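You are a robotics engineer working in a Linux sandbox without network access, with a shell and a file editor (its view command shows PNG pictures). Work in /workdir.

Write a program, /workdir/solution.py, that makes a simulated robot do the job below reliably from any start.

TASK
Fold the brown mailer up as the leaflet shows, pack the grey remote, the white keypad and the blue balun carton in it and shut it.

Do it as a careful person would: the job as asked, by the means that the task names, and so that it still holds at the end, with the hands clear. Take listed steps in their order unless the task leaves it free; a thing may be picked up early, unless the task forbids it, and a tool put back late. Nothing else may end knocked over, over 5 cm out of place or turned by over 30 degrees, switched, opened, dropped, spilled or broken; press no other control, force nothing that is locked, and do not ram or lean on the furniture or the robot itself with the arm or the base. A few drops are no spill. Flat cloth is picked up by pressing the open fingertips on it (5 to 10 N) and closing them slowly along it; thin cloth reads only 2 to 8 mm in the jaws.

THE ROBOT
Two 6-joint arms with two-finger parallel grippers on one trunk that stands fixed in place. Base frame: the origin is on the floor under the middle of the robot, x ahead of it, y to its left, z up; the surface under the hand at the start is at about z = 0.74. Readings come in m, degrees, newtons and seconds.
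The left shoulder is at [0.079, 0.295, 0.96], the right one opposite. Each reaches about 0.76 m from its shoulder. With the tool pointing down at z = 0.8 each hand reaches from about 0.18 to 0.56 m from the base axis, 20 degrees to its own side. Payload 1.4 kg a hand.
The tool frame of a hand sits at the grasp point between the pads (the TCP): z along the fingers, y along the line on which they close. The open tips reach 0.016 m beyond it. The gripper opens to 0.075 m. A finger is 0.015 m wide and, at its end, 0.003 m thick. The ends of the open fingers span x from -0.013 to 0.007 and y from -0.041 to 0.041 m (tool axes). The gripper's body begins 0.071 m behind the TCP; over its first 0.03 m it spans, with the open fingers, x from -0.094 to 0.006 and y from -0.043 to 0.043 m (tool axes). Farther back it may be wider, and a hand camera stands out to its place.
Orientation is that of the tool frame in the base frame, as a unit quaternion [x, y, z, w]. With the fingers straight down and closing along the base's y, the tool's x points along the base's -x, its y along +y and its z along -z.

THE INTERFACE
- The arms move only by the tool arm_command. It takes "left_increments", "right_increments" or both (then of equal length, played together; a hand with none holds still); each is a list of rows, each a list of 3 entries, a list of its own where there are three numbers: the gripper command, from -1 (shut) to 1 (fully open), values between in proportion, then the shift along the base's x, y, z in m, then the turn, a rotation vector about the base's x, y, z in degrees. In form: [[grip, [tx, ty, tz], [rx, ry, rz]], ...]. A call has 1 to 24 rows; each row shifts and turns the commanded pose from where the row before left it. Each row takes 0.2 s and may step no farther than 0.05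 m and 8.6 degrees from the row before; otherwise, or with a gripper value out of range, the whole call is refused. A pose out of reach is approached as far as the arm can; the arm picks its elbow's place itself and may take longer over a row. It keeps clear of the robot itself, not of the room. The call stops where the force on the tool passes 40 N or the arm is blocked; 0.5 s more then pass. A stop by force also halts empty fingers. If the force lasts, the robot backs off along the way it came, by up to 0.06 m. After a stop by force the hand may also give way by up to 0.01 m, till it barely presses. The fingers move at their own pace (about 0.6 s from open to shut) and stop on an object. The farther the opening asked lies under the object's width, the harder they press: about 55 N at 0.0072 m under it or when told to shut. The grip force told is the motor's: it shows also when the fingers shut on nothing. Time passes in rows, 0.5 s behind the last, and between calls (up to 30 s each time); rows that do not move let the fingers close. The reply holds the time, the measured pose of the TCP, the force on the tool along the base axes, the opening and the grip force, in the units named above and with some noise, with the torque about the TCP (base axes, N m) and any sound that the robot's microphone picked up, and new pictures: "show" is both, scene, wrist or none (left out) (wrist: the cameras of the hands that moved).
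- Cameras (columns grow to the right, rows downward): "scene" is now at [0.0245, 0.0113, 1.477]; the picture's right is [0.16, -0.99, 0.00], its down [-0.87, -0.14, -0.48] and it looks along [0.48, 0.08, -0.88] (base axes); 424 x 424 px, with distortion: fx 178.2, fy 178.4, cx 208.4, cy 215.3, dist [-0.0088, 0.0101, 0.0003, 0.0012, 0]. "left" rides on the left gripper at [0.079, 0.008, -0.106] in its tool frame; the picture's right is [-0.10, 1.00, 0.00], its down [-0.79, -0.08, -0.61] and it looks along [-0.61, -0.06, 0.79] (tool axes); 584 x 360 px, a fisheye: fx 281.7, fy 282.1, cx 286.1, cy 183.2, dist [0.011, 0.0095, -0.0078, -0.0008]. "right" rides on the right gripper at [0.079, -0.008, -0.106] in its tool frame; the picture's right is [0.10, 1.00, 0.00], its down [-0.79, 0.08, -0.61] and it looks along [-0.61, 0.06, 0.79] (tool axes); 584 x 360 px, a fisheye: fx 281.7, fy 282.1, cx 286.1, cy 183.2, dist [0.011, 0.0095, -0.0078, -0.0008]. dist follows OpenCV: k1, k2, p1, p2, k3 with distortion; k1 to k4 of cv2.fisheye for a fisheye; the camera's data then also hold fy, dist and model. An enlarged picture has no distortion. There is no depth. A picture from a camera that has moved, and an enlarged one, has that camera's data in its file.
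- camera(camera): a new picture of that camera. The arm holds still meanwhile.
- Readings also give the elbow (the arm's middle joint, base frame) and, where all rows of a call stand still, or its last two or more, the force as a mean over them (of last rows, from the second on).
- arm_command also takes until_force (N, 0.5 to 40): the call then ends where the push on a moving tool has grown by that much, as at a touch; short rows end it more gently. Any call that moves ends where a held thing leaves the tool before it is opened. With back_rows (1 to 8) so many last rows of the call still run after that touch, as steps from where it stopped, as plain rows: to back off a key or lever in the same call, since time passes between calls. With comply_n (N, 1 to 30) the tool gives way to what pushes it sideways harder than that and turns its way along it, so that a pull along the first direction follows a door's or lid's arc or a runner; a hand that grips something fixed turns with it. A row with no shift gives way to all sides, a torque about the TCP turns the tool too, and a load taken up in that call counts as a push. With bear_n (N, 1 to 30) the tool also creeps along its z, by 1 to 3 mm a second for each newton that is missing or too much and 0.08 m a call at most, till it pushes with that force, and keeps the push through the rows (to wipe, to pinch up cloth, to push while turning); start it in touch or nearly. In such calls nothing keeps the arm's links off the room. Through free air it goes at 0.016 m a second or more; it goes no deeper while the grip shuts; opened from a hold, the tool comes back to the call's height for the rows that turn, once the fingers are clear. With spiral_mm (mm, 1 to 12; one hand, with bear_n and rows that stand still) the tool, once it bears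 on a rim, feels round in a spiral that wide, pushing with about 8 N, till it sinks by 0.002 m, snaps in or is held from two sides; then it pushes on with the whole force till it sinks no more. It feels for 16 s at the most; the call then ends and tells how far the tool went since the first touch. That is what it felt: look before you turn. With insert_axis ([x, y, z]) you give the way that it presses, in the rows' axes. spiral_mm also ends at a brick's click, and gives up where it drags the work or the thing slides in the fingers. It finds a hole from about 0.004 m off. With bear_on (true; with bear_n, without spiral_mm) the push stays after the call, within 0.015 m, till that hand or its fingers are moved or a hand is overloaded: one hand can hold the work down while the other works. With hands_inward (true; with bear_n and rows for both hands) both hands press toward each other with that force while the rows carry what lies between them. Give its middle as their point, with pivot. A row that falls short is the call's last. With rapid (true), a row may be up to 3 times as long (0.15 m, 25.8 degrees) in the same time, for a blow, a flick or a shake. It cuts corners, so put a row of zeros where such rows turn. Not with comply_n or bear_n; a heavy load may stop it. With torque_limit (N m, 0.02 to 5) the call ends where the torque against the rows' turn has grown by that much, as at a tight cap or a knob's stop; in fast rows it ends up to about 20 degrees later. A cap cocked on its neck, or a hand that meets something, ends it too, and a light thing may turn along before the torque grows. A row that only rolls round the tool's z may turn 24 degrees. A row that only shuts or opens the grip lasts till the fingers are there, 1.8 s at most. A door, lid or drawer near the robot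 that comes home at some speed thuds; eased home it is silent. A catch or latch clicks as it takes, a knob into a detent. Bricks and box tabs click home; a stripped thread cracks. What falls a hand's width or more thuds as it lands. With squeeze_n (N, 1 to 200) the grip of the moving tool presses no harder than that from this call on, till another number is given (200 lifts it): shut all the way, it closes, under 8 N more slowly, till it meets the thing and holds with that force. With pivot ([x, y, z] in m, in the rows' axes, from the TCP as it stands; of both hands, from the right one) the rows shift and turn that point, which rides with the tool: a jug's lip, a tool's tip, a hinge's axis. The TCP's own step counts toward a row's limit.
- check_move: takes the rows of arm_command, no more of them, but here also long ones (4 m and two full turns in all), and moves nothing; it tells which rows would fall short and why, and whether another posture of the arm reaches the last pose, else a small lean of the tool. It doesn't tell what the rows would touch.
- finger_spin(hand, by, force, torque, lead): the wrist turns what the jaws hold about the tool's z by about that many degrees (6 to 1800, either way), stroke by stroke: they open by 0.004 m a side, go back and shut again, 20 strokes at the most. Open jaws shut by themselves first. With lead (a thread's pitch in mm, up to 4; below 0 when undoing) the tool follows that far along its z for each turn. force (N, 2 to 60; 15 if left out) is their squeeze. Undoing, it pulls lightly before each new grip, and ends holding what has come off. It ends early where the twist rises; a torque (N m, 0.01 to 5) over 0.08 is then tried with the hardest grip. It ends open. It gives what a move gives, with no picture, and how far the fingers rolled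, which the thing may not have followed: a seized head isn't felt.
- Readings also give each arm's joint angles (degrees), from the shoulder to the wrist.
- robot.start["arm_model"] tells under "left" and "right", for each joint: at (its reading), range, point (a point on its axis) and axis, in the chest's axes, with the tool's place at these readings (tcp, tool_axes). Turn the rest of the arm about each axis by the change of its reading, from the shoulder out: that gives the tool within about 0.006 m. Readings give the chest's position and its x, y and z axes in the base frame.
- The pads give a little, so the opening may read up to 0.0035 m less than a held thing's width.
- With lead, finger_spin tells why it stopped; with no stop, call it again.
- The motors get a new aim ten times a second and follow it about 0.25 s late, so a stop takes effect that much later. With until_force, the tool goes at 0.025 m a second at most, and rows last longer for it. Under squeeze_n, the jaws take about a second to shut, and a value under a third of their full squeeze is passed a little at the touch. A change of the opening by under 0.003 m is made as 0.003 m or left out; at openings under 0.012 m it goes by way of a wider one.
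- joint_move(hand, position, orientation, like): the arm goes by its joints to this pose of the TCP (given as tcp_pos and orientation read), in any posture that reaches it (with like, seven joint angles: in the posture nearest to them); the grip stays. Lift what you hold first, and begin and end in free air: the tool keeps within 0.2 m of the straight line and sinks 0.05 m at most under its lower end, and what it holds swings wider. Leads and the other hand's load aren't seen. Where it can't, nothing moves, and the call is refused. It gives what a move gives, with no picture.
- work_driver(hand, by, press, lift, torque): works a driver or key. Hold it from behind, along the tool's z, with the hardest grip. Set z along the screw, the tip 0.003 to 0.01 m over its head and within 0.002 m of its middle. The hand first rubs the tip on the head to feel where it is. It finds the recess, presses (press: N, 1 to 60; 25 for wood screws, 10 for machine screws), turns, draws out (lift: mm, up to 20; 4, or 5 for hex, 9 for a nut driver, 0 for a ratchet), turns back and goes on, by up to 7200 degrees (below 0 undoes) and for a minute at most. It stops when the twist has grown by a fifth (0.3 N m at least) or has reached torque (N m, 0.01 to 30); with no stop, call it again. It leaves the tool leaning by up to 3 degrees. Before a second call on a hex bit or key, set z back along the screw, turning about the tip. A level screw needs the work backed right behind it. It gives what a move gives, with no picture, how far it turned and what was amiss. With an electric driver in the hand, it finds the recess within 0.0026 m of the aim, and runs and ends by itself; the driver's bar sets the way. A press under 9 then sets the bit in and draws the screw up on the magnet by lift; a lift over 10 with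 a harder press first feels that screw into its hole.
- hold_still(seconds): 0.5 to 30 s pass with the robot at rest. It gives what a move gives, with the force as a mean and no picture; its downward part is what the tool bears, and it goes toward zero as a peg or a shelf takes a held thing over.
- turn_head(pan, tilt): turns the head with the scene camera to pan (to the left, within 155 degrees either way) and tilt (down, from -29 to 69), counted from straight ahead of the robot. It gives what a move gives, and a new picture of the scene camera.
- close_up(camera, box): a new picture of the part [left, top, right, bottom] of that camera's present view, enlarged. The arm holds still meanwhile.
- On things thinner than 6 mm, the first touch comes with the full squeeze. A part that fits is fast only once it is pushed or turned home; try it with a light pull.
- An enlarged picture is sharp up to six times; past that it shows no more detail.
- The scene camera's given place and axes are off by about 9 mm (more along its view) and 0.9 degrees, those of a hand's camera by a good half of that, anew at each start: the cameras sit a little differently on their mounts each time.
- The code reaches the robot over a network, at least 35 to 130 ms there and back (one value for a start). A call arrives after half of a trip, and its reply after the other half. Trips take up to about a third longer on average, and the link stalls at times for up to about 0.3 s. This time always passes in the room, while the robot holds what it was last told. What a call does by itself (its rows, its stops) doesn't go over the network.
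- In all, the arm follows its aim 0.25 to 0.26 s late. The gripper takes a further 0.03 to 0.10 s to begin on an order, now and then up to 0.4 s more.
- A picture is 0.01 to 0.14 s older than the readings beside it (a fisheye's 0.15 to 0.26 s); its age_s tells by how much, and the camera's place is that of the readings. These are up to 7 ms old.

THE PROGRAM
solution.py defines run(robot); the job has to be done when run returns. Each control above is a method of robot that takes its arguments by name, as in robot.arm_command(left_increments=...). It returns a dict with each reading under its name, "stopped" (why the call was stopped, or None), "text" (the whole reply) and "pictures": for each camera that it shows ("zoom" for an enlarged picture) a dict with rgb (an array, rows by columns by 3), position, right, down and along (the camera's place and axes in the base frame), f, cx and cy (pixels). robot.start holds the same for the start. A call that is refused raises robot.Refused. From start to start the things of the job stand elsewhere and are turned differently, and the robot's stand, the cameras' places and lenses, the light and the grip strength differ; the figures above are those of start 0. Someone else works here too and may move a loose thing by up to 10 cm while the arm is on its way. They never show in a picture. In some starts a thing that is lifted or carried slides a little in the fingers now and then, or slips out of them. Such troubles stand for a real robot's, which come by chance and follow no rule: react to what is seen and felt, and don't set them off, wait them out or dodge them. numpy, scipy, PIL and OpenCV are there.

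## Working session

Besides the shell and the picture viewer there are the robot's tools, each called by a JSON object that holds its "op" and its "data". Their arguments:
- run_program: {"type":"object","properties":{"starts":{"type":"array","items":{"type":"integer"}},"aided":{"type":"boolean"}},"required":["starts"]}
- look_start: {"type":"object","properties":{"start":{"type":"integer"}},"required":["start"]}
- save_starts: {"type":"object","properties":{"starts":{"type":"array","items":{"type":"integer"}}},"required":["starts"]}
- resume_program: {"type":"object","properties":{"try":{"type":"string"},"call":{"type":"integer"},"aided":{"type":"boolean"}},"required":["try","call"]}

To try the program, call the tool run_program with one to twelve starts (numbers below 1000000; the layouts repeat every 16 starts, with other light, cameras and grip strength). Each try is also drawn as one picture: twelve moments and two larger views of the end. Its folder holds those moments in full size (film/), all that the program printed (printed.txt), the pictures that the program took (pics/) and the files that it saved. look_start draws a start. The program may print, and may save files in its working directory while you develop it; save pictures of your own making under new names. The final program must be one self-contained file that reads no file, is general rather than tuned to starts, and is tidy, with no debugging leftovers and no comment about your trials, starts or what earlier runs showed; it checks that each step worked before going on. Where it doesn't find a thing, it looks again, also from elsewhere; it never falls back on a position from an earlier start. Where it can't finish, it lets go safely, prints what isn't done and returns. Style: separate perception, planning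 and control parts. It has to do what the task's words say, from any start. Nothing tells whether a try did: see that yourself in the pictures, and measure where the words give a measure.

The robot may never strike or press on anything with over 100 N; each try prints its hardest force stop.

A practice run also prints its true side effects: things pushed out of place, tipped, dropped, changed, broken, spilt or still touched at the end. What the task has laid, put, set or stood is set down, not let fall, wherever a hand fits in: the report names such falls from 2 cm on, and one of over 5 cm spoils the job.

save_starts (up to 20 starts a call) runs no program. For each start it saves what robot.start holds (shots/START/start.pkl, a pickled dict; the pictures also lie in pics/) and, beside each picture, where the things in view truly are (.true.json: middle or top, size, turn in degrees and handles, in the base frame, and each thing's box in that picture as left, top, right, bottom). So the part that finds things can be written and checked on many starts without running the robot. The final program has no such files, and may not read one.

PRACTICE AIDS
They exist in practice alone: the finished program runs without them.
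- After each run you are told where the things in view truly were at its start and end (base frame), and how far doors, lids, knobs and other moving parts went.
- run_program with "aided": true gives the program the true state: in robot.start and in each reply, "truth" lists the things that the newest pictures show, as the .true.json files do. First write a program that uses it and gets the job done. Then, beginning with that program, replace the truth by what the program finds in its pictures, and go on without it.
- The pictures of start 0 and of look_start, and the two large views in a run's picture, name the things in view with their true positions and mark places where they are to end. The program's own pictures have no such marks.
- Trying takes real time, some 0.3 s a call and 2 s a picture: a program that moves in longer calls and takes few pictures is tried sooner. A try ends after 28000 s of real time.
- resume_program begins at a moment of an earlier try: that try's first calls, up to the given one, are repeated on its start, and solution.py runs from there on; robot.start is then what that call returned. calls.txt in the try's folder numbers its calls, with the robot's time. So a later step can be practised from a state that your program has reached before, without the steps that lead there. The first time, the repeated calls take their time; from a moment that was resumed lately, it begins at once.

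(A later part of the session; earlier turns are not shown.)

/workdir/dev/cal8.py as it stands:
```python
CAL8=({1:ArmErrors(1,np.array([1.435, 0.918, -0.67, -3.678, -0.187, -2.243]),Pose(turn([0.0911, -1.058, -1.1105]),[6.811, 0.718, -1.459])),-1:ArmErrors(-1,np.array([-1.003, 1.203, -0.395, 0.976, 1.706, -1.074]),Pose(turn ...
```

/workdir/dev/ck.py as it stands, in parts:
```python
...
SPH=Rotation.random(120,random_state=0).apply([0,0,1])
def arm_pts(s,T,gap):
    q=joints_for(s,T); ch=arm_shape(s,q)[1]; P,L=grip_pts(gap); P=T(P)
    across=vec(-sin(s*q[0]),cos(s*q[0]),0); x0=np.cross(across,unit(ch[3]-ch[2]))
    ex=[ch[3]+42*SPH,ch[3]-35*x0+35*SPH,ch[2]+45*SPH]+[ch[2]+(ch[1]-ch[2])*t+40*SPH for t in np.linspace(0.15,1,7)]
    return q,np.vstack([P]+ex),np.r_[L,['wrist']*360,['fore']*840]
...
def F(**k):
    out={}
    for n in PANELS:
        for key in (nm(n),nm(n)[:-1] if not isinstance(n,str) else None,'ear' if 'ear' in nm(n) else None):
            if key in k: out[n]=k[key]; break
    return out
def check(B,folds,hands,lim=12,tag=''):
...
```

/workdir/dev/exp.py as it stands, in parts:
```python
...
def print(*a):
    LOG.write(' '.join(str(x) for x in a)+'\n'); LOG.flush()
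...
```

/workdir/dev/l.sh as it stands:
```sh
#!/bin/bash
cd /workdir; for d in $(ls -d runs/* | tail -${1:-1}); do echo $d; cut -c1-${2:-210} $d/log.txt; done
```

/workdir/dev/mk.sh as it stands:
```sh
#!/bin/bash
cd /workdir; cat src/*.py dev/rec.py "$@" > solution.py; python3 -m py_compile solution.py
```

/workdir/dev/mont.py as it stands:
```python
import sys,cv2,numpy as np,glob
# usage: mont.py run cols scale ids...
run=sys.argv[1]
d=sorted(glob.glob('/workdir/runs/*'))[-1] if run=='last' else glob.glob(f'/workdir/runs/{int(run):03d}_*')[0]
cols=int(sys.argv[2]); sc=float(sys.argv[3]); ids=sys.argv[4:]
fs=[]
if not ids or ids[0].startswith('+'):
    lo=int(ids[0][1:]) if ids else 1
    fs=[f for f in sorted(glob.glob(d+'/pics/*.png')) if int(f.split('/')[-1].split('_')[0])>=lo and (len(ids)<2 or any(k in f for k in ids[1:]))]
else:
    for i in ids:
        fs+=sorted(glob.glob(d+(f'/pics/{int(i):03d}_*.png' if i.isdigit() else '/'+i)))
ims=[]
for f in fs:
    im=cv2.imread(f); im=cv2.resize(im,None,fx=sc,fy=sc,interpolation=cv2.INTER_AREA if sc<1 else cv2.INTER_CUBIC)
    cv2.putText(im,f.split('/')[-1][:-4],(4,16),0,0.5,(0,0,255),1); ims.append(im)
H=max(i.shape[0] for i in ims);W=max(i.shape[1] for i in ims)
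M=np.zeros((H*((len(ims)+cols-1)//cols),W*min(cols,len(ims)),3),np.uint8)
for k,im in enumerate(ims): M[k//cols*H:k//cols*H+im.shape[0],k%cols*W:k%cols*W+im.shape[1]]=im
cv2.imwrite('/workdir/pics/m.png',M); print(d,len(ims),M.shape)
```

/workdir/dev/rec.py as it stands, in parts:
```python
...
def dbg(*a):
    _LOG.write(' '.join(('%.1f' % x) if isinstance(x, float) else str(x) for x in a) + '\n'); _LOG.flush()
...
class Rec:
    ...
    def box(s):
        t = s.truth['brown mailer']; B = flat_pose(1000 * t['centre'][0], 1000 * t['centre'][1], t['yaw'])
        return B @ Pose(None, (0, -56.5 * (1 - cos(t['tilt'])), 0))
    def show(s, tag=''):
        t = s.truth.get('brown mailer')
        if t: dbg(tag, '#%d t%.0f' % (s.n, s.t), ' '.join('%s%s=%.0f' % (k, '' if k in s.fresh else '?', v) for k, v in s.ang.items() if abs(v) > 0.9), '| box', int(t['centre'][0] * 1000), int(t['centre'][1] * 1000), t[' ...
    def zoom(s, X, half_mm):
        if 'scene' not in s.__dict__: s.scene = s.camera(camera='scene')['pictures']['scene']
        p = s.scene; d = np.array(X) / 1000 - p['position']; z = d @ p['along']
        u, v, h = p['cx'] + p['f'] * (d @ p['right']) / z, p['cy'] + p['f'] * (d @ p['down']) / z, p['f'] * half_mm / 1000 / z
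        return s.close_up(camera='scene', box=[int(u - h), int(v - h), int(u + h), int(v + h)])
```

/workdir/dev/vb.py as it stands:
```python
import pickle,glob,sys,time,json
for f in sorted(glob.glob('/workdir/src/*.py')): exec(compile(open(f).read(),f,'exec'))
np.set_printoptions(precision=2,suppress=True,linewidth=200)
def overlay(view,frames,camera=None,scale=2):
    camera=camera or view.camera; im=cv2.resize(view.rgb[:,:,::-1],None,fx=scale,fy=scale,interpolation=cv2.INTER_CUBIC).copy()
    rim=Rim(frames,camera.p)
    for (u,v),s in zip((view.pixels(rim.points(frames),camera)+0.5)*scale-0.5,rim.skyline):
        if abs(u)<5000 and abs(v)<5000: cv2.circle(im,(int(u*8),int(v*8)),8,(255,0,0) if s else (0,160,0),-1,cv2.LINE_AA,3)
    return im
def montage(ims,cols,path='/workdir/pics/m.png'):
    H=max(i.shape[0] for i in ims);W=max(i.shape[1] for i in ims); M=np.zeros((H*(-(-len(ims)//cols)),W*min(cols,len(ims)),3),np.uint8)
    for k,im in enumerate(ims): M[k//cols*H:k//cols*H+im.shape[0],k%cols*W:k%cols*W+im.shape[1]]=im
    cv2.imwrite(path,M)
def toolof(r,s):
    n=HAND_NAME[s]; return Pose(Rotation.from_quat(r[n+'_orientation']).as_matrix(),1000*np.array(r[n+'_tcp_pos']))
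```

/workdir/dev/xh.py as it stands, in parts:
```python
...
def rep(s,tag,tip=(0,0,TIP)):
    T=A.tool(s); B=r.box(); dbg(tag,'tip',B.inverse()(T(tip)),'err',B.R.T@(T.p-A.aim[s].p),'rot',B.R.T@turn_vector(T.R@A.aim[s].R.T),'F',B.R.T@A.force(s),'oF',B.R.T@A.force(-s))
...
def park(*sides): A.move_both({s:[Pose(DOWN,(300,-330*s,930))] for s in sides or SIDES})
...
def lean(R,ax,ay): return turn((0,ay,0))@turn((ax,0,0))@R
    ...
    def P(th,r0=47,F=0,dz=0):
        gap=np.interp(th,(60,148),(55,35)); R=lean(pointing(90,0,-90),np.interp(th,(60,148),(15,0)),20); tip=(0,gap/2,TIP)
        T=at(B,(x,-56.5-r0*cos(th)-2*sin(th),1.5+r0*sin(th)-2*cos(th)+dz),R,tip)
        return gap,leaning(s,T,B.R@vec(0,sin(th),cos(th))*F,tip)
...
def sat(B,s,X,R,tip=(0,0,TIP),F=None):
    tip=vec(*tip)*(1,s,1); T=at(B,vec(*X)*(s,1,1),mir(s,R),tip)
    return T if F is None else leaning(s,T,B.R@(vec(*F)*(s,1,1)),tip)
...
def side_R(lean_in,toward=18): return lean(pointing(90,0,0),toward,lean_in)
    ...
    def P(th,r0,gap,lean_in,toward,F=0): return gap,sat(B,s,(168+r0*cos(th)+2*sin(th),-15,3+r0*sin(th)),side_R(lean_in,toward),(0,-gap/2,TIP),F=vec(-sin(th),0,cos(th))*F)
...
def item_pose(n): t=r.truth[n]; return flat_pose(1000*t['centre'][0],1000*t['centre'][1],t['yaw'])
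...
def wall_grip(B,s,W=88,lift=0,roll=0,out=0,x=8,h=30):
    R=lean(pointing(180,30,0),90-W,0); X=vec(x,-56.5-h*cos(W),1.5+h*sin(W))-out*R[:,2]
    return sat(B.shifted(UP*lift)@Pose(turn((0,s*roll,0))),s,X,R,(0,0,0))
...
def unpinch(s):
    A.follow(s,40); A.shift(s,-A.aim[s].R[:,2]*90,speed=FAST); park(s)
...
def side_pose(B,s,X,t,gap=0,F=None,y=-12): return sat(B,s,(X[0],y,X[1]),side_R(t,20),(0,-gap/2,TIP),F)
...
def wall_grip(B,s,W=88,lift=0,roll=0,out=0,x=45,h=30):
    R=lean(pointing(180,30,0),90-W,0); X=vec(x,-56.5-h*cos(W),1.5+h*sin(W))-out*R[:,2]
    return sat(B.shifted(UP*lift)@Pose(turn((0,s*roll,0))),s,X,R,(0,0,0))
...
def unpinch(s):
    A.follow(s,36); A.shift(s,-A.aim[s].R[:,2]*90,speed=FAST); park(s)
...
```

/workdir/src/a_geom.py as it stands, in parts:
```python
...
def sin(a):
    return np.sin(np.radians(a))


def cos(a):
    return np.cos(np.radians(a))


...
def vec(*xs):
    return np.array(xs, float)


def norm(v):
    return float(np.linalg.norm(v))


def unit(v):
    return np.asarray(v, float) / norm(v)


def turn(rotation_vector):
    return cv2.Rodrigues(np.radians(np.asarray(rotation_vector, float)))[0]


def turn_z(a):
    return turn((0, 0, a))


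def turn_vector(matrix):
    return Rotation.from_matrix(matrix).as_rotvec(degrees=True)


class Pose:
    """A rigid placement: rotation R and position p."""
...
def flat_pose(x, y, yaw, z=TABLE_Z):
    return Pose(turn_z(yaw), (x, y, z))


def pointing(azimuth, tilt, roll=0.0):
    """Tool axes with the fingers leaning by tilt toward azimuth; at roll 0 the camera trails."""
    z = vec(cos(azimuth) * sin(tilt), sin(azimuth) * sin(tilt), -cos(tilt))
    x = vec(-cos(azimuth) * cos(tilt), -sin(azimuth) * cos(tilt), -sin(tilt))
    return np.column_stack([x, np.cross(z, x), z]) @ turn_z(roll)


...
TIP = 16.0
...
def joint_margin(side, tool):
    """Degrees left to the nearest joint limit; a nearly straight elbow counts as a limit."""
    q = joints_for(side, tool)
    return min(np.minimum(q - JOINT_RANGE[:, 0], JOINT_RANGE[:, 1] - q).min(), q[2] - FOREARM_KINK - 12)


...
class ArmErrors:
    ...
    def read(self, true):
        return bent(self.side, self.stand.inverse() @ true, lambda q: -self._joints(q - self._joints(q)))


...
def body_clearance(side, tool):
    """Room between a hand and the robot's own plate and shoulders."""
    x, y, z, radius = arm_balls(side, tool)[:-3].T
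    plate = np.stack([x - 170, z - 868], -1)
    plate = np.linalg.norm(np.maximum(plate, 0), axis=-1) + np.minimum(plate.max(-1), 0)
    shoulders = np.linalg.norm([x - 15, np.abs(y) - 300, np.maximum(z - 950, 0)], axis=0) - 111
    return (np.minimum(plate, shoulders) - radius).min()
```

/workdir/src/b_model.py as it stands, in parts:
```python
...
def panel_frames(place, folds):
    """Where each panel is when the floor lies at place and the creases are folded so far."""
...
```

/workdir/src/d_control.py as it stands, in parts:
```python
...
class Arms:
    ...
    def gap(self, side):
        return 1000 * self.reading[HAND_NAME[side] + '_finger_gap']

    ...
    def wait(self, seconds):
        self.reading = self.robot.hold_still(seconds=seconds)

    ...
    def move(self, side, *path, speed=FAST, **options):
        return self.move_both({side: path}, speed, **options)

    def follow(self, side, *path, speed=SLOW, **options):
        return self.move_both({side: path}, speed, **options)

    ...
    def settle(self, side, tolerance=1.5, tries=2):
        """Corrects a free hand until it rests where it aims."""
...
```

{"op": "resume_program", "data": {"try": "063_start8", "call": 230, "aided": true}}

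```text
start 8: the program ran to its end; ended at 538 s after 64 calls; force stops 0; side effects: none; picture: runs/064_start8/film.png
truly, at the start (base frame, m): brown mailer middle [0.404, -0.056, 0.741], turned -81.0 degrees; grey remote middle [0.433, 0.285, 0.748], turned -63.0 degrees; brown mailer inside top [0.408, -0.055, 0.743], turned -81.0 degrees; white keypad middle [0.31, -0.368, 0.748], turned 151.0 degrees; blue balun carton middle [0.486, -0.356, 0.748], turned 136.0 degrees; brown mailer left front ear middle [0.298, 0.049, 0.741], turned to -0.0 degrees (shut 90.0, open 0.0); brown mailer right front ear middle [0.334, -0.188, 0.741], turned to -0.0 degrees (shut 90.0, open 0.0); brown mailer left outer wall middle [0.384, 0.075, 0.741], turned to -0.0 degrees (shut 90.0, open 0.0); brown mailer left wall top middle [0.378, 0.111, 0.741], turned to 0.0 degrees (shut 90.0, open 0.0); brown mailer front wall middle [0.315, -0.069, 0.741], turned to 0.0 degrees (shut 90.0, open 0.0); brown mailer right wall top middle [0.429, -0.223, 0.741], turned to 0.0 degrees (shut 90.0, open 0.0); brown mailer right inner wall middle [0.435, -0.259, 0.741], turned to 0.0 degrees (shut 90.0, open 0.0); brown mailer left inner wall middle [0.372, 0.147, 0.741], turned to 0.0 degrees (shut 90.0, open 0.0); brown mailer right outer wall middle [0.424, -0.186, 0.741], turned to -0.0 degrees (shut 90.0, open 0.0); brown mailer left back ear middle [0.473, 0.076, 0.741], turned to 0.0 degrees (shut 90.0, open 0.0); brown mailer right back ear middle [0.509, -0.161, 0.741], turned to 0.0 degrees (shut 90.0, open 0.0)
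truly, at the end (base frame, m): brown mailer middle [0.407, -0.015, 0.741], turned -91.0 degrees; grey remote middle [0.444, 0.196, 0.748], turned -61.0 degrees; brown mailer inside top [0.411, -0.015, 0.743], turned -91.0 degrees; white keypad middle [0.31, -0.368, 0.748], turned 151.0 degrees; blue balun carton middle [0.486, -0.356, 0.748], turned 136.0 degrees; brown mailer right lid wing middle [0.465, -0.128, 0.863], turned to 0.1 degrees (shut 90.0, open 0.0); brown mailer right wall top middle [0.406, -0.11, 0.81], turned to 69.5 degrees (shut 90.0, open 0.0); brown mailer right front ear middle [0.374, -0.11, 0.774], turned to 89.5 degrees (shut 90.0, open 0.0); brown mailer right outer wall middle [0.406, -0.113, 0.775], turned to 89.9 degrees (shut 90.0, open 0.0); brown mailer right inner wall middle [0.406, -0.106, 0.778], turned to 109.0 degrees (shut 90.0, open 0.0); brown mailer left lid wing middle [0.467, 0.096, 0.863], turned to 6.1 degrees (shut 90.0, open 0.0); brown mailer left wall top middle [0.409, 0.08, 0.809], turned to 84.8 degrees (shut 90.0, open 0.0); brown mailer left front ear middle [0.377, 0.081, 0.774], turned to 89.5 degrees (shut 90.0, open 0.0); brown mailer right back ear middle [0.439, -0.111, 0.775], turned to 89.5 degrees (shut 90.0, open 0.0); brown mailer left outer wall middle [0.409, 0.083, 0.775], turned to 89.6 degrees (shut 90.0, open 0.0); brown mailer left inner wall middle [0.409, 0.076, 0.776], turned to 94.6 degrees (shut 90.0, open 0.0)
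truly, parts that move: brown mailer left front ear turns from 90 (shut) to 0 (open) degrees: -0 at the start, -0 to 90 on the way, 89.5 at the end; brown mailer right front ear turns from 90 (shut) to 0 (open) degrees: -0 at the start, -0 to 99.5 on the way, 89.5 at the end; brown mailer left outer wall turns from 90 (shut) to 0 (open) degrees: -0 at the start, -0 to 90.4 on the way, 89.6 at the end; brown mailer left wall top turns from 90 (shut) to 0 (open) degrees: 0 at the start, 0 to 85.2 on the way, 84.8 at the end; brown mailer front wall turns from 90 (shut) to 0 (open) degrees: 0 at the start, 0 to 89.1 on the way, 88.4 at the end; brown mailer right wall top turns from 90 (shut) to 0 (open) degrees: 0 at the start, 0 to 99.7 on the way, 69.5 at the end; brown mailer right inner wall turns from 90 (shut) to 0 (open) degrees: 0 at the start, 0 to 110.5 on the way, 109 at the end; brown mailer left inner wall turns from 90 (shut) to 0 (open) degrees: 0 at the start, 0 to 105.3 on the way, 94.6 at the end
```

```bash
cd /workdir; dev/l.sh; python3 dev/mont.py last 3 1.5 +224 zoom
```

```text
runs/064_start8
start #1 t434 front=89 fearR=87 back=88 bearR=18 fearL=90 innerL=94 outerL=90 topL=85 | box 400 -20 -92.0 
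pinched 1.9 #11 t450 front=89 fearR=87 back=88 bearR=18 fearL=90 innerL=94 outerL=90 topL=85 tuck?=-1 wingL=6 bearL=90 | box 402 -20 -92.0 
60 #18 t459 front=89 fearR=87 back?=88 bearR=69 fearL=90 innerL=94 outerL=90 topL=85 tuck?=-1 wingL?=6 bearL=90 | box 402 -20 -92.0 
120 #19 t461 front=89 fearR=100 back=88 bearR=117 fearL=90 innerL=94 outerL=90 topL=85 tuck?=-1 wingL?=6 bearL=90 | box 402 -20 -92.0 
148 #20 t462 front=89 fearR=88 back=88 bearR=144 fearL=90 innerL=94 outerL=90 topL=85 tuck?=-1 wingL?=6 bearL=90 | box 402 -20 -92.0 
end tip [64.9 34.2 25.6] err [-1.1 -3.1 -0.6] rot [-0.3 -0.3  1.3] F [ 2.2 -4.5  3.6] oF [-1.6 -2.8  2.5]
 #21 t473 front=89 fearR=87 back=88 bearR=144 fearL=90 innerL=94 outerL=90 topL=85 tuck?=-1 wingL?=6 bearL=90 | box 403 -20 -92.0 
out #22 t476 front=89 fearR=70 back?=88 bearR=86 fearL=90 innerL=94 outerL=90 topL=85 tuck?=-1 wingL?=6 bearL=90 | box 402 -20 -92.0 
tipped #23 t478 front=89 fearR=70 back=88 bearR?=86 fearL=90 innerL=94 outerL=90 topL=85 tuck?=-1 wingL=6 bearL=90 | box 402 -18 -92.0 tilt 6
ready tip [264.7 -10.6  14.1] err [0.7 0.  0.1] rot [-0.2 -0.  -0.3] F [ 0.5  0.4 -2.7] oF [ 1.1  2.8 -0.8]
under #28 t483 front=89 fearR=70 outerR=8 back=88 bearR=86 topR=6 fearL=90 innerL=94 outerL=90 topL=85 innerR=5 tuck?=-1 wingL?=6 bearL=90 | box 403 -11 -91.0 tilt 5
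down #29 t485 front=89 fearR=70 outerR=11 back=88 bearR=86 topR=35 fearL=90 innerL=94 outerL=90 topL=85 innerR=17 tuck?=-1 wingL?=6 bearL=90 | box 403 -16 -91.0 
 tip [162.3 -18.2   4.2] err [ 3.3 -2.6 -1.6] rot [ 0.  -1.3 -0.1] F [ 6.8  1.1 -2.5] oF [-7.3 -3.   4.5]
30 #30 t486 front=86 fearR=72 outerR=22 back=88 bearR=85 topR=32 fearL=90 innerL=94 outerL=90 topL=85 innerR=10 tuck?=-1 wingL?=6 bearL=90 | box 407 -15 -91.0 tilt 1
 tip [157.9 -16.1  19.9] err [10.9  3.7 -9.3] rot [ 1.3 -4.2 -1.4] F [ 5.7  5.1 -9.4] oF [-5.9 -4.7  9.7]
60 #31 t487 front=88 fearR=86 outerR=54 back?=88 bearR=86 topR=13 fearL=90 innerL=94 outerL=90 topL=85 innerR=5 tuck?=-1 wingL?=6 bearL=90 | box 407 -14 -91.0 
 tip [135.2 -18.9  45.8] err [ 5.3  1.5 -3.3] rot [ 0.4 -1.9 -1.1] F [ 1.7  4.1 -5.5] oF [-4.  -1.   6.3]
92 #32 t489 front=88 fearR=89 outerR=85 back?=88 bearR=89 topR=13 fearL=90 innerL=94 outerL=90 topL=85 innerR=5 tuck?=-1 wingL?=6 bearL=90 | box 407 -14 -91.0 
 tip [106.1 -21.9  55.3] err [ 2.8 -1.4 -0.7] rot [-0.1 -0.6 -0. ] F [ 2.5 -0.5 -1.4] oF [-3.8 -0.9  6.4]
 #33 t494 front=89 fearR=89 outerR=87 back?=88 bearR=89 topR=13 fearL=90 innerL=94 outerL=90 topL=85 innerR=5 tuck?=-1 wingL?=6 bearL=90 | box 407 -14 -91.0 
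back #34 t497 front=89 fearR=87 outerR?=87 back=88 bearR?=89 topR=13 fearL=90 innerL=94 outerL=90 lid=1 topL=85 innerR=5 tuck?=-1 wingL=6 bearL=90 | box 407 -14 -91.0 
(150, 100) #39 t503 front=89 fearR=87 outerR=58 back?=88 bearR=86 topR=14 fearL=90 innerL=94 outerL=90 lid?=1 topL=85 innerR=5 tuck?=-1 wingL?=6 bearL=90 | box 406 -15 -91.0 
(105, 110) #40 t505 front=89 fearR=89 outerR=80 back?=88 bearR=88 topR=17 fearL=90 innerL=94 outerL=90 lid?=1 topL=85 innerR=6 tuck?=-1 wingL?=6 bearL=90 | box 406 -15 -91.0 
(75, 104) #41 t506 front=89 fearR=90 outerR=90 back?=88 bearR=90 topR=26 fearL=90 innerL=94 outerL=90 lid?=1 topL=85 innerR=11 tuck?=-1 wingL?=6 bearL=90 | box 406 -15 -91.0 
(53, 84) #42 t507 front=89 fearR=90 outerR=90 back?=88 bearR=90 topR=58 fearL=90 innerL=94 outerL=90 lid?=1 topL=85 innerR=16 tuck?=-1 wingL?=6 bearL=90 | box 406 -15 -91.0 
(50, 66) #43 t509 front=89 fearR=90 outerR=90 back?=88 bearR=90 topR=82 fearL=90 innerL=94 outerL=90 lid?=1 topL=85 innerR=15 tuck?=-1 wingL?=6 bearL=90 | box 407 -14 -90.0 
(56, 46) #44 t510 front=89 fearR=90 outerR=90 back?=88 bearR=90 topR=100 fearL=90 innerL=94 outerL=90 lid?=1 topL=85 innerR=24 tuck?=-1 wingL?=6 bearL=90 | box 407 -13 -90.0 
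(70, 32) #45 t511 front=89 fearR=90 outerR=90 back?=88 bearR=90 topR=99 fearL=90 innerL=94 outerL=90 lid?=1 topL=85 innerR=54 tuck?=-1 wingL?=6 bearL=90 | box 407 -13 -90.0 
squeezed 8.3 #48 t515 front=88 fearR=90 outerR=90 back?=88 bearR=90 topR=70 fearL=90 innerL=95 outerL=90 lid?=1 topL=85 innerR=110 tuck?=-1 wingL?=6 bearL=90 | box 408 -15 -91.0 
open #49 t516 front=88 fearR=90 outerR=90 back?=88 bearR=90 topR=69 fearL=90 innerL=95 outerL=90 lid?=1 topL=85 innerR=110 tuck?=-1 wingL?=6 bearL=90 | box 408 -15 -91.0 
out #50 t518 front=88 fearR=90 outerR=90 back?=88 bearR=90 topR=69 fearL=90 innerL=95 outerL=90 lid?=1 topL=85 innerR=110 tuck?=-1 wingL?=6 bearL=90 | box 408 -15 -91.0 
press #56 t525 front=88 fearR=90 outerR=90 back?=88 bearR=90 topR=70 fearL=90 innerL=95 outerL=90 lid?=1 topL=85 innerR=109 tuck?=-1 wingL?=6 bearL=90 | box 408 -15 -91.0 
 tip [ 97.5 -20.9  65.8] err [-2.9  8.6  8.9] rot [ 2.   0.5 -0.1] F [ 0.3 -2.  25.7] oF [-1.   0.7  4.9]
 #57 t529 front=88 fearR=90 outerR=90 back?=88 bearR=90 topR=70 fearL=90 innerL=95 outerL=90 lid?=1 topL=85 innerR=109 tuck?=-1 wingL?=6 bearL=90 | box 408 -15 -91.0 
off #58 t530 front=88 fearR=90 outerR=90 back?=88 bearR=90 topR=70 fearL=90 innerL=95 outerL=90 lid?=1 topL=85 innerR=109 tuck?=-1 wingL?=6 bearL=90 | box 408 -15 -91.0 
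end #62 t538 front?=88 fearR=90 outerR=90 back?=88 bearR=90 topR=70 fearL=90 innerL=95 outerL=90 lid?=2 topL=85 innerR=109 tuck?=-1 wingL=6 bearL=90 | box 407 -15 -91.0 
/workdir/runs/064_start8 1 (636, 636, 3)
```

View /workdir/pics/m.png

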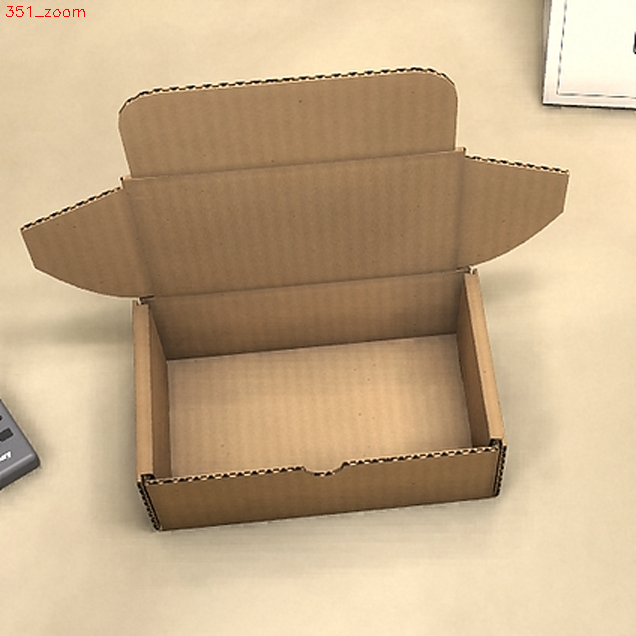

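```bash
cd /workdir; cat >> dev/xh.py <<'EOF'
def on_panel(B,s,name,folds,X,R,tip=(0,0,TIP),F=None):
    return sat(panel_frames(B,folds)[name],s,X,R,tip,F)
def in_plane(alpha): return pointing(270-alpha,90,0)@turn_z(0)
def edge_R(alpha):
    z=vec(-sin(alpha),-cos(alpha),0); x=vec(cos(alpha),-sin(alpha),0); return np.column_stack([x,np.cross(z,x),z])
def wing_pose(B,s,u,n,gap,lid=0,back=88,v=50,alpha=70):
    R=edge_R(alpha); return gap,on_panel(B,s,'lid',{'back':back,'lid':lid},(u,123.4+v,1.5+n),R,(0,np.sign(R[2,1])*gap/2,TIP))
def tuck_pose(B,s,lid,tuck,x=25,rho=22,alpha=40,out=0,back=88):
    R=edge_R(alpha); return on_panel(B,s,'tuck',{'back':back,'lid':lid,'tuck':tuck},vec(x,232.8+rho,1.5)-out*R[:,2],R)
EOF
cat > dev/t9.py <<'EOF'
exec(open('/workdir/dev/ck.py').read()); exec(open('/workdir/dev/xh.py').read())
B=flat_pose(400,-10,-90); base=dict(front=88,back=88,ear=90,outer=90,top=88,inner=92)
for s in (1,):
    for u,n,g,w in ((175,-12,55,0),(125,-12,55,0),(114,24,55,45),(87,38,55,95),(68,33,38,125),(55,20,23,150),(50,5,7,178)):
        check(B,F(**base,wingR=w),{s:wing_pose(B,s,u,n,g),-s:(2,wall_grip(B,-s))},tag=w)
    for alpha in (30,45,60):
      print(alpha)
      for lid,tuck in ((0,0),(0,45),(-10,90),(-20,120),(-30,145)):
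        check(B,F(**base,wing=95,lid=lid,tuck=tuck),{s:(2,tuck_pose(B,s,lid,tuck,alpha=alpha)),-s:(2,wall_grip(B,-s))},tag=tuck)
EOF
python3 dev/t9.py | sed 's/| L q.*front:-0 |/|/'
```

```text
0 | R q[  -5   53   72   72   21 -105] | arms 194 (rail,tip)
0 | R q[  1  47  81  50  20 -87] tip/wingR:5 finger/wingR:3 | arms 152 (rail,tip)
45 | R q[  3  39  96  39  20 -82] tip/wingR:-1 | arms 124 (rail,tip)
95 | R q[  7  34 104  25  21 -71] tip/wingR:-0 | arms 94 (rail,tip)
125 | R q[ 10  33 107  17  22 -63] tip/lid:4 tip/wingR:0 finger/lid:4 finger/wingR:4 | arms 80 (rail,tip)
150 | R q[ 11  34 106  13  22 -59] tip/lid:2 tip/wingR:-1 finger/lid:2 finger/tuck:2 finger/wingR:2 | arms 79 (rail,tip)
178 | R q[ 12  35 104  13  23 -58] tip/lid:1 tip/wingR:1 finger/lid:1 finger/tuck:1 finger/wingR:1 | arms 88 (rail,tip)
30
0 | R q[ 27  41  55  71  63 -59] tip/tuck:-0 finger/tuck:-0 | arms 94 (wrist,finger)
45 | R q[ 39   8 122   0  89 -63] tip/tuck:-0 finger/tuck:-0 | arms 41 (wrist,finger)
90 | R q[ 43  25 144 -68 103 -82] tip/tuck:-0 finger/tuck:-0 | arms 9 (rail,rail)
120 | R q[  41   52  138 -106  101  -95] LIMIT tip/tuck:-0 finger/tuck:-0 | arms 1 (rail,finger)
145 | R q[  38   70  122 -122   96 -104] LIMIT tip/tuck:-0 finger/tuck:-0 rail/wingR:9 motor/front:6 motor/topR:10 motor/innerR:10 wrist/front:0 wrist/frontearR:0 wrist/outerR:-0 wrist/topR:0 wrist/innerR:3 | arms 1 (rail,rail)
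45
0 | R q[ 22  33  73  55  48 -60] tip/tuck:-0 finger/tuck:-0 | arms 95 (rail,tip)
45 | R q[ 31   6 129 -11  69 -66] tip/tuck:-0 finger/tuck:-0 | arms 66 (wrist,finger)
90 | R q[ 34  25 148 -74  79 -83] tip/tuck:-0 finger/tuck:-0 | arms 29 (rail,rail)
120 | R q[  33   50  141 -107   78  -94] LIMIT tip/tuck:-0 finger/tuck:-0 finger/wingR:-0 rail/wingR:6 | arms 10 (rail,finger)
145 | R q[  30   67  126 -121   73 -102] LIMIT tip/tuck:-0 finger/tuck:-0 finger/wingR:-1 rail/lid:10 rail/wingR:-0 rail/topR:11 rail/innerR:11 motor/frontearR:2 motor/outerR:0 motor/topR:-0 motor/innerR:0 wrist/front:2 wrist/frontearR:0 wrist/outerR:2 wrist/topR:1 wrist/innerR:-0 | arms 19 (rail,rail)
60
0 | R q[ 18  29  87  38  34 -57] tip/tuck:-0 finger/tuck:-0 | arms 95 (rail,tip)
45 | R q[ 23   9 133 -23  49 -67] tip/tuck:-0 finger/tuck:-0 | arms 77 (rail,tip)
90 | R q[ 25  28 146 -77  55 -84] tip/tuck:-0 finger/tuck:-0 finger/wingR:-0 | arms 56 (rail,finger)
120 | R q[  24   49  139 -103   54  -94] LIMIT tip/tuck:-0 finger/tuck:-0 finger/wingR:-1 rail/wingR:9 | arms 38 (finger,finger)
145 | R q[  22   64  127 -115   51 -101] LIMIT tip/tuck:-0 finger/tuck:-0 finger/wingR:-1 rail/lid:11 rail/backearR:11 rail/wingR:0 rail/outerR:10 rail/topR:6 rail/innerR:6 | arms 48 (rail,finger)
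```

```bash
cd /workdir; cat >> dev/xh.py <<'EOF'
def press_top(s,F=26,x=92):
    B=r.box(); R=pointing(180,0,0)
    A.move(s,44,sat(B,s,(x,-8,130),R),sat(B,s,(x,-8,82),R)); A.settle(s); A.follow(s,sat(B,s,(x,-8,71),R),sat(B,s,(x,-8,69),R,F=(0,0,-F)),speed=20); r.show('press'); rep(s,'')
    A.wait(2); r.show(); A.follow(s,sat(B,s,(x,-8,82),R),sat(B,s,(x,-8,130),R)); r.show('off')
def pack(s,n,level):
    I=item_pose(n); R=max((I.R@pointing(a,0,0) for a in (90,-90)),key=lambda R:joint_margin(s,Pose(R,I((0,0,20))))+body_clearance(s,Pose(R,I((0,0,20))))*0.2)
    A.move(s,66,Pose(R,I((0,0,130))),Pose(R,I((0,0,50)))); A.settle(s); A.follow(s,Pose(R,I((0,0,20)))); A.follow(s,0,squeeze_n=25); g=A.gap(s); dbg('grip',g)
    B=r.box(); P=lambda z: sat(B,s,(0,-3,z),pointing(180,0,0),(0,0,0))
    A.move(s,Pose(R,I((0,0,115))),P(115),holding=True); A.settle(s); A.follow(s,P(23.5+16*level),holding=True); rep(s,'set'); A.follow(s,g+8,squeeze_n=200); A.move(s,P(130)); park(s); r.show('packed'); dbg(r.truth[n]['centre'],r.truth[n]['yaw'])
EOF
cat > dev/x5.py <<'EOF'
def body():
    r.show('start'); press_top(1); park(1); pack(-1,'grey remote',0); pack(1,'white keypad',1); pack(1,'blue balun carton',2); r.zoom(r.box()((0,30,60)),180)
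EOF
dev/mk.sh dev/cal8.py dev/xh.py dev/x5.py; tail -2 runs/064_start8/calls.txt
```

```text
293 538.2 s camera
294 538.2 s close_up
```

{"op": "resume_program", "data": {"try": "064_start8", "call": 294, "aided": true}}

```text
start 8: the program crashed; ended at 604 s after 40 calls; force stops 0; side effects: white keypad was let fall 2 cm into its place; picture: runs/065_start8/film.png
truly, at the start (base frame, m): brown mailer middle [0.404, -0.056, 0.741], turned -81.0 degrees; grey remote middle [0.433, 0.285, 0.748], turned -63.0 degrees; brown mailer inside top [0.408, -0.055, 0.743], turned -81.0 degrees; white keypad middle [0.31, -0.368, 0.748], turned 151.0 degrees; blue balun carton middle [0.486, -0.356, 0.748], turned 136.0 degrees; brown mailer left front ear middle [0.298, 0.049, 0.741], turned to -0.0 degrees (shut 90.0, open 0.0); brown mailer right front ear middle [0.334, -0.188, 0.741], turned to -0.0 degrees (shut 90.0, open 0.0); brown mailer left outer wall middle [0.384, 0.075, 0.741], turned to -0.0 degrees (shut 90.0, open 0.0); brown mailer left wall top middle [0.378, 0.111, 0.741], turned to 0.0 degrees (shut 90.0, open 0.0); brown mailer front wall middle [0.315, -0.069, 0.741], turned to 0.0 degrees (shut 90.0, open 0.0); brown mailer right wall top middle [0.429, -0.223, 0.741], turned to 0.0 degrees (shut 90.0, open 0.0); brown mailer right inner wall middle [0.435, -0.259, 0.741], turned to 0.0 degrees (shut 90.0, open 0.0); brown mailer left inner wall middle [0.372, 0.147, 0.741], turned to 0.0 degrees (shut 90.0, open 0.0); brown mailer right outer wall middle [0.424, -0.186, 0.741], turned to -0.0 degrees (shut 90.0, open 0.0); brown mailer left back ear middle [0.473, 0.076, 0.741], turned to 0.0 degrees (shut 90.0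, open 0.0); brown mailer right back ear middle [0.509, -0.161, 0.741], turned to 0.0 degrees (shut 90.0, open 0.0)
truly, at the end (base frame, m): brown mailer middle [0.343, -0.153, 0.741], turned -61.0 degrees; grey remote middle [0.402, -0.012, 0.748], turned 179.0 degrees; brown mailer inside top [0.346, -0.151, 0.743], turned -61.0 degrees; white keypad middle [0.338, -0.153, 0.751], turned -158.0 degrees; blue balun carton middle [0.486, -0.356, 0.748], turned 136.0 degrees; brown mailer right inner wall middle [0.396, -0.248, 0.807], turned to 62.5 degrees (shut 90.0, open 0.0); brown mailer right front ear middle [0.361, -0.253, 0.775], turned to 86.4 degrees (shut 90.0, open 0.0); brown mailer right wall top middle [0.412, -0.276, 0.796], turned to 53.9 degrees (shut 90.0, open 0.0); brown mailer right lid wing middle [0.442, -0.225, 0.863], turned to 0.1 degrees (shut 90.0, open 0.0); brown mailer right outer wall middle [0.402, -0.258, 0.767], turned to 49.0 degrees (shut 90.0, open 0.0); brown mailer tuck flap middle [0.372, -0.136, 0.946], turned to 7.8 degrees (shut 90.0, open 0.0); brown mailer front wall middle [0.292, -0.181, 0.775], turned to 87.5 degrees (shut 90.0, open 0.0); brown mailer right back ear middle [0.419, -0.221, 0.775], turned to 85.4 degrees (shut 90.0, open 0.0); brown mailer lid middle [0.387, -0.128, 0.863], turned to 11.3 degrees (shut 90.0, open 0.0); brown mailer back wall middle [0.393, -0.124, 0.775], turned to 87.5 degrees (shut 90.0, open 0.0); brown mailer left wall top middle [0.296, -0.07, 0.809], turned to 84.5 degrees (shut 90.0, open 0.0)
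truly, parts that move: brown mailer left front ear turns from 90 (shut) to 0 (open) degrees: -0 at the start, -0 to 89.5 on the way, 89.5 at the end; brown mailer right front ear turns from 90 (shut) to 0 (open) degrees: -0 at the start, -0 to 99.5 on the way, 86.4 at the end; brown mailer left outer wall turns from 90 (shut) to 0 (open) degrees: -0 at the start, -0 to 89.6 on the way, 89.6 at the end; brown mailer left wall top turns from 90 (shut) to 0 (open) degrees: 0 at the start, 0 to 85.2 on the way, 84.5 at the end; brown mailer front wall turns from 90 (shut) to 0 (open) degrees: 0 at the start, 0 to 89.1 on the way, 87.5 at the end; brown mailer right wall top turns from 90 (shut) to 0 (open) degrees: 0 at the start, 0 to 99.7 on the way, 53.9 at the end; brown mailer right inner wall turns from 90 (shut) to 0 (open) degrees: 0 at the start, 0 to 110.5 on the way, 62.5 at the end; brown mailer left inner wall turns from 90 (shut) to 0 (open) degrees: 0 at the start, 0 to 94.9 on the way, 94.9 at the end
Traceback (most recent call last):
  File "solution.py", line 937, in run
    try: body()
         ~~~~^^
  File "solution.py", line 1071, in body
    r.show('start'); press_top(1); park(1); pack(-1,'grey remote',0); pack(1,'white keypad',1); pack(1,'blue balun carton',2); r.zoom(r.box()((0,30,60)),180)
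                                                                                                ~~~~^^^^^^^^^^^^^^^^^^^^^^^^^
  File "solution.py", line 1066, in pack
    I=item_pose(n); R=max((I.R@pointing(a,0,0) for a in (90,-90)),key=lambda R:joint_margin(s,Pose(R,I((0,0,20))))+body_clearance(s,Pose(R,I((0,0,20))))*0.2)
  File "solution.py", line 905, in item_pose
    def item_pose(n): t=r.truth[n]; return flat_pose(1000*t['centre'][0],1000*t['centre'][1],t['yaw'])
                        ~~~~~~~^^^
KeyError: 'blue balun carton'
```

```bash
cd /workdir; dev/l.sh | sed -E 's/ (front|fearR|outerR|bearR|fearL|outerL|bearL)\??=[0-9]+//g'; python3 dev/mont.py last 3 1.5 +352 zoom
```

```text
runs/065_start8
start #1 t539 topR=70 innerR=109 wingL=6 topL=85 innerL=95 | box 407 -15 -91.0 
  NOTE 7 the right forearm leant on something, up to 16 N : 
press #7 t549 topR=69 innerR=96 wingL?=6 topL=85 innerL=95 lid=22 back=87 tuck=13 | box 410 -12 -91.0 tilt 20
 tip [74.8  7.4 62. ] err [-12.7  21.3   5.8] rot [ 5.   3.3 -0.4] F [ 4.2 -0.6 10. ] oF [ 0.2 -1.9 -0.5]
  NOTE 8 the right forearm leant on something, up to 15 N : 
 #8 t551 topR=69 innerR=94 wingL?=6 topL=85 innerL=95 lid=22 back=87 tuck=13 | box 410 -12 -91.0 tilt 21
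  NOTE 9 the right forearm leant on something, up to 14 N : 
off #9 t553 topR=54 innerR=62 wingL?=6 topL=85 innerL=95 lid=8 back=88 tuck=1 | box 405 -12 -91.0 
grip 41.4
set tip [-109.9  134.2    7.5] err [-1.  -1.1 -0. ] rot [ 0.1  0.  -0.1] F [-0.6 -0.2  1.5] oF [-0.2 -0.1  0.5]
packed #26 t582 topR=54 innerR=62 wingL?=6 topL=85 innerL?=95 lid=9 back=90 tuck=1 | box 317 -166 -66.0 
[0.402, -0.012, 0.748] 179.0
grip 41.3
  STOP 37 stopped in row 7 (right hand): the arm was blocked (hand on something outside); the comman
  NOTE 37 the right wrist leant on something, up to 32 N : 
set tip [-2.3  0.3 52.7] err [0. 0. 0.] rot [0. 0. 0.] F [-0.2 -0.6  0.2] oF [ 1.  -0.   0.4]
  NOTE 38 the right wrist leant on something, up to 9 N : 
  NOTE 39 the right wrist leant on something, up to 8 N : 
packed #40 t604 topR=54 innerR=62 wingL?=6 topL=84 innerL?=95 lid=11 back=88 tuck=8 | box 343 -153 -61.0 
[0.338, -0.153, 0.751] -158.0
/workdir/runs/065_start8 1 (636, 636, 3)
```

View /workdir/pics/m.png

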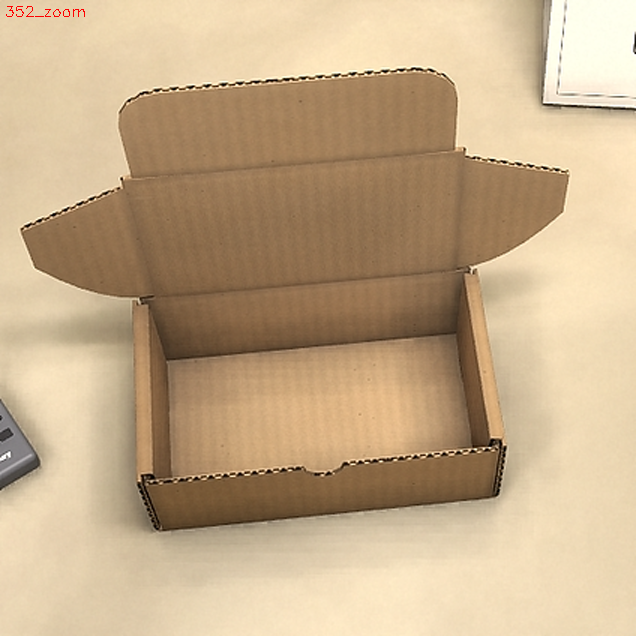

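```bash
cd /workdir; python3 - <<'EOF'
p='/workdir/dev/ck.py'; s=open(p).read()
s=s.replace("ex=[ch[3]+42*SPH,ch[3]-35*x0+35*SPH,","link=unit(ch[3]-ch[2]); aa=np.arange(30)*12.; ring=np.outer(cos(aa),across)*32+np.outer(sin(aa),link)*32\n    ex=[ch[3]+42*SPH,np.vstack([ch[3]-d*x0+ring for d in (30,45,60,77)]),")
s+='''
def check_path(B,folds,s,gap,poses,other=None,step=25,lim=12):
    for k,(a,b) in enumerate(zip(poses,poses[1:])):
        n=int(max(norm(b.p-a.p)/step,norm(turn_vector(b.R@a.R.T))/15))+1
        for t in np.arange(1,n+1)/n:
            T=Pose(turn(t*turn_vector(b.R@a.R.T))@a.R,a.p+t*(b.p-a.p))
            check(B,folds,{s:(gap,T),**({-s:other} if other else {})},lim,'%d:%.2f'%(k,t))
'''
open(p,'w').write(s)
EOF
cat >> dev/xh.py <<'EOF'
def press_top(s,F=26):
    B=r.box(); R=side_R(0,20)
    for x in (91.5,94,89):
        P=lambda z,**k: sat(B,s,(x,-15,z),R,**k)
        A.move(s,0,P(82)); A.settle(s,1); A.follow(s,P(72),P(70,F=(0,0,-F)),speed=20); h=A.reading.get('heard',''); r.show('press'); rep(s,'')
        A.wait(1); h+=A.reading.get('heard',''); r.show(); A.follow(s,P(82)); r.show('off')
        if 'click' in h: break
    A.move(s,P(130))
def pack_pose(B,s,z,x=0,y=6): return sat(B,s,(x,y,z),lean(pointing(180,0,0),10,0),(0,0,0))
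def pack(s,n,level):
    I=item_pose(n); R=max((I.R@pointing(a,0,0) for a in (90,-90)),key=lambda R:joint_margin(s,Pose(R,I((0,0,20))))+body_clearance(s,Pose(R,I((0,0,20))))*0.2)
    A.move(s,66,Pose(R,I((0,0,130))),Pose(R,I((0,0,50)))); A.settle(s); A.follow(s,Pose(R,I((0,0,20)))); A.follow(s,0,squeeze_n=25); g=A.gap(s); dbg('grip',g)
    B=r.box(); P=lambda *a: pack_pose(B,s,*a)
    A.move(s,Pose(R,I((0,0,60))),P(110,250,-20),P(105,0,-5),holding=True); A.settle(s); A.follow(s,P(80),P(27+16*level),holding=True); rep(s,'set'); A.follow(s,g+7,squeeze_n=200); A.move(s,P(80),P(105,0,-10),P(120,250,-30)); park(s); r.show('packed'); dbg(r.truth[n]['centre'],r.truth[n]['yaw'])
EOF
cat > dev/t9.py <<'EOF'
exec(open('/workdir/dev/ck.py').read()); exec(open('/workdir/dev/xh.py').read())
B=flat_pose(400,-10,-90); base=dict(front=88,back=88,ear=90,outer=90,top=88,inner=92)
for s in (1,):
    P=lambda *a: pack_pose(B,s,*a)
    check_path(B,F(**base),s,50,[P(110,250,-20),P(105,0,-5),P(80),P(27)],step=60)
    check(B,F(**base),{s:(0,sat(B,s,(91,-15,70),side_R(0,20))),-s:(2,wall_grip(B,-s))})
    check(B,F(**base),{s:(9,side_pose(B,s,(100,25),0,9)),-s:(2,wall_grip(B,-s))})
EOF
python3 dev/t9.py; cat > dev/x5.py <<'EOF'
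def body():
    r.show('start'); press_top(1); park(1); unpinch(-1); r.camera(camera='scene'); pack(-1,'grey remote',0); pack(1,'white keypad',1); pack(1,'blue balun carton',2); r.zoom(r.box()((0,30,60)),180)
EOF
dev/mk.sh dev/cal8.py dev/xh.py dev/x5.py
```

```text
0:0.20 | R q[ 24  16 118  37  94 -66]
0:0.40 | R q[ 32  22 111  39  95 -59]
0:0.60 | R q[ 38  28 102  43  96 -52]
0:0.80 | R q[ 43  35  90  47  97 -47]
0:1.00 | R q[ 47  44  76  53  97 -43]
1:1.00 | R q[ 46  47  76  50  97 -44]
2:1.00 | R q[ 46  52  79  41  97 -44] tip/floor:4 wrist/lid:12 wrist/tuck:9
 | R q[ 33  24 112  27 101  32] tip/outerR:4 tip/topR:-1 tip/innerR:-1 | L q[ 38  30 120   9  68 -48] tip/front:-0 finger/front:-0 | arms 45 (finger,rail)
 | R q[ 32  30 115  18 101  31] tip/frontearR:2 tip/backearR:4 tip/outerR:0 tip/innerR:-1 finger/frontearR:2 finger/backearR:4 finger/outerR:0 finger/topR:-1 finger/innerR:-1 | L q[ 38  30 120   9  68 -48] tip/front:-0 finger/front:-0 | arms 46 (finger,rail)
```

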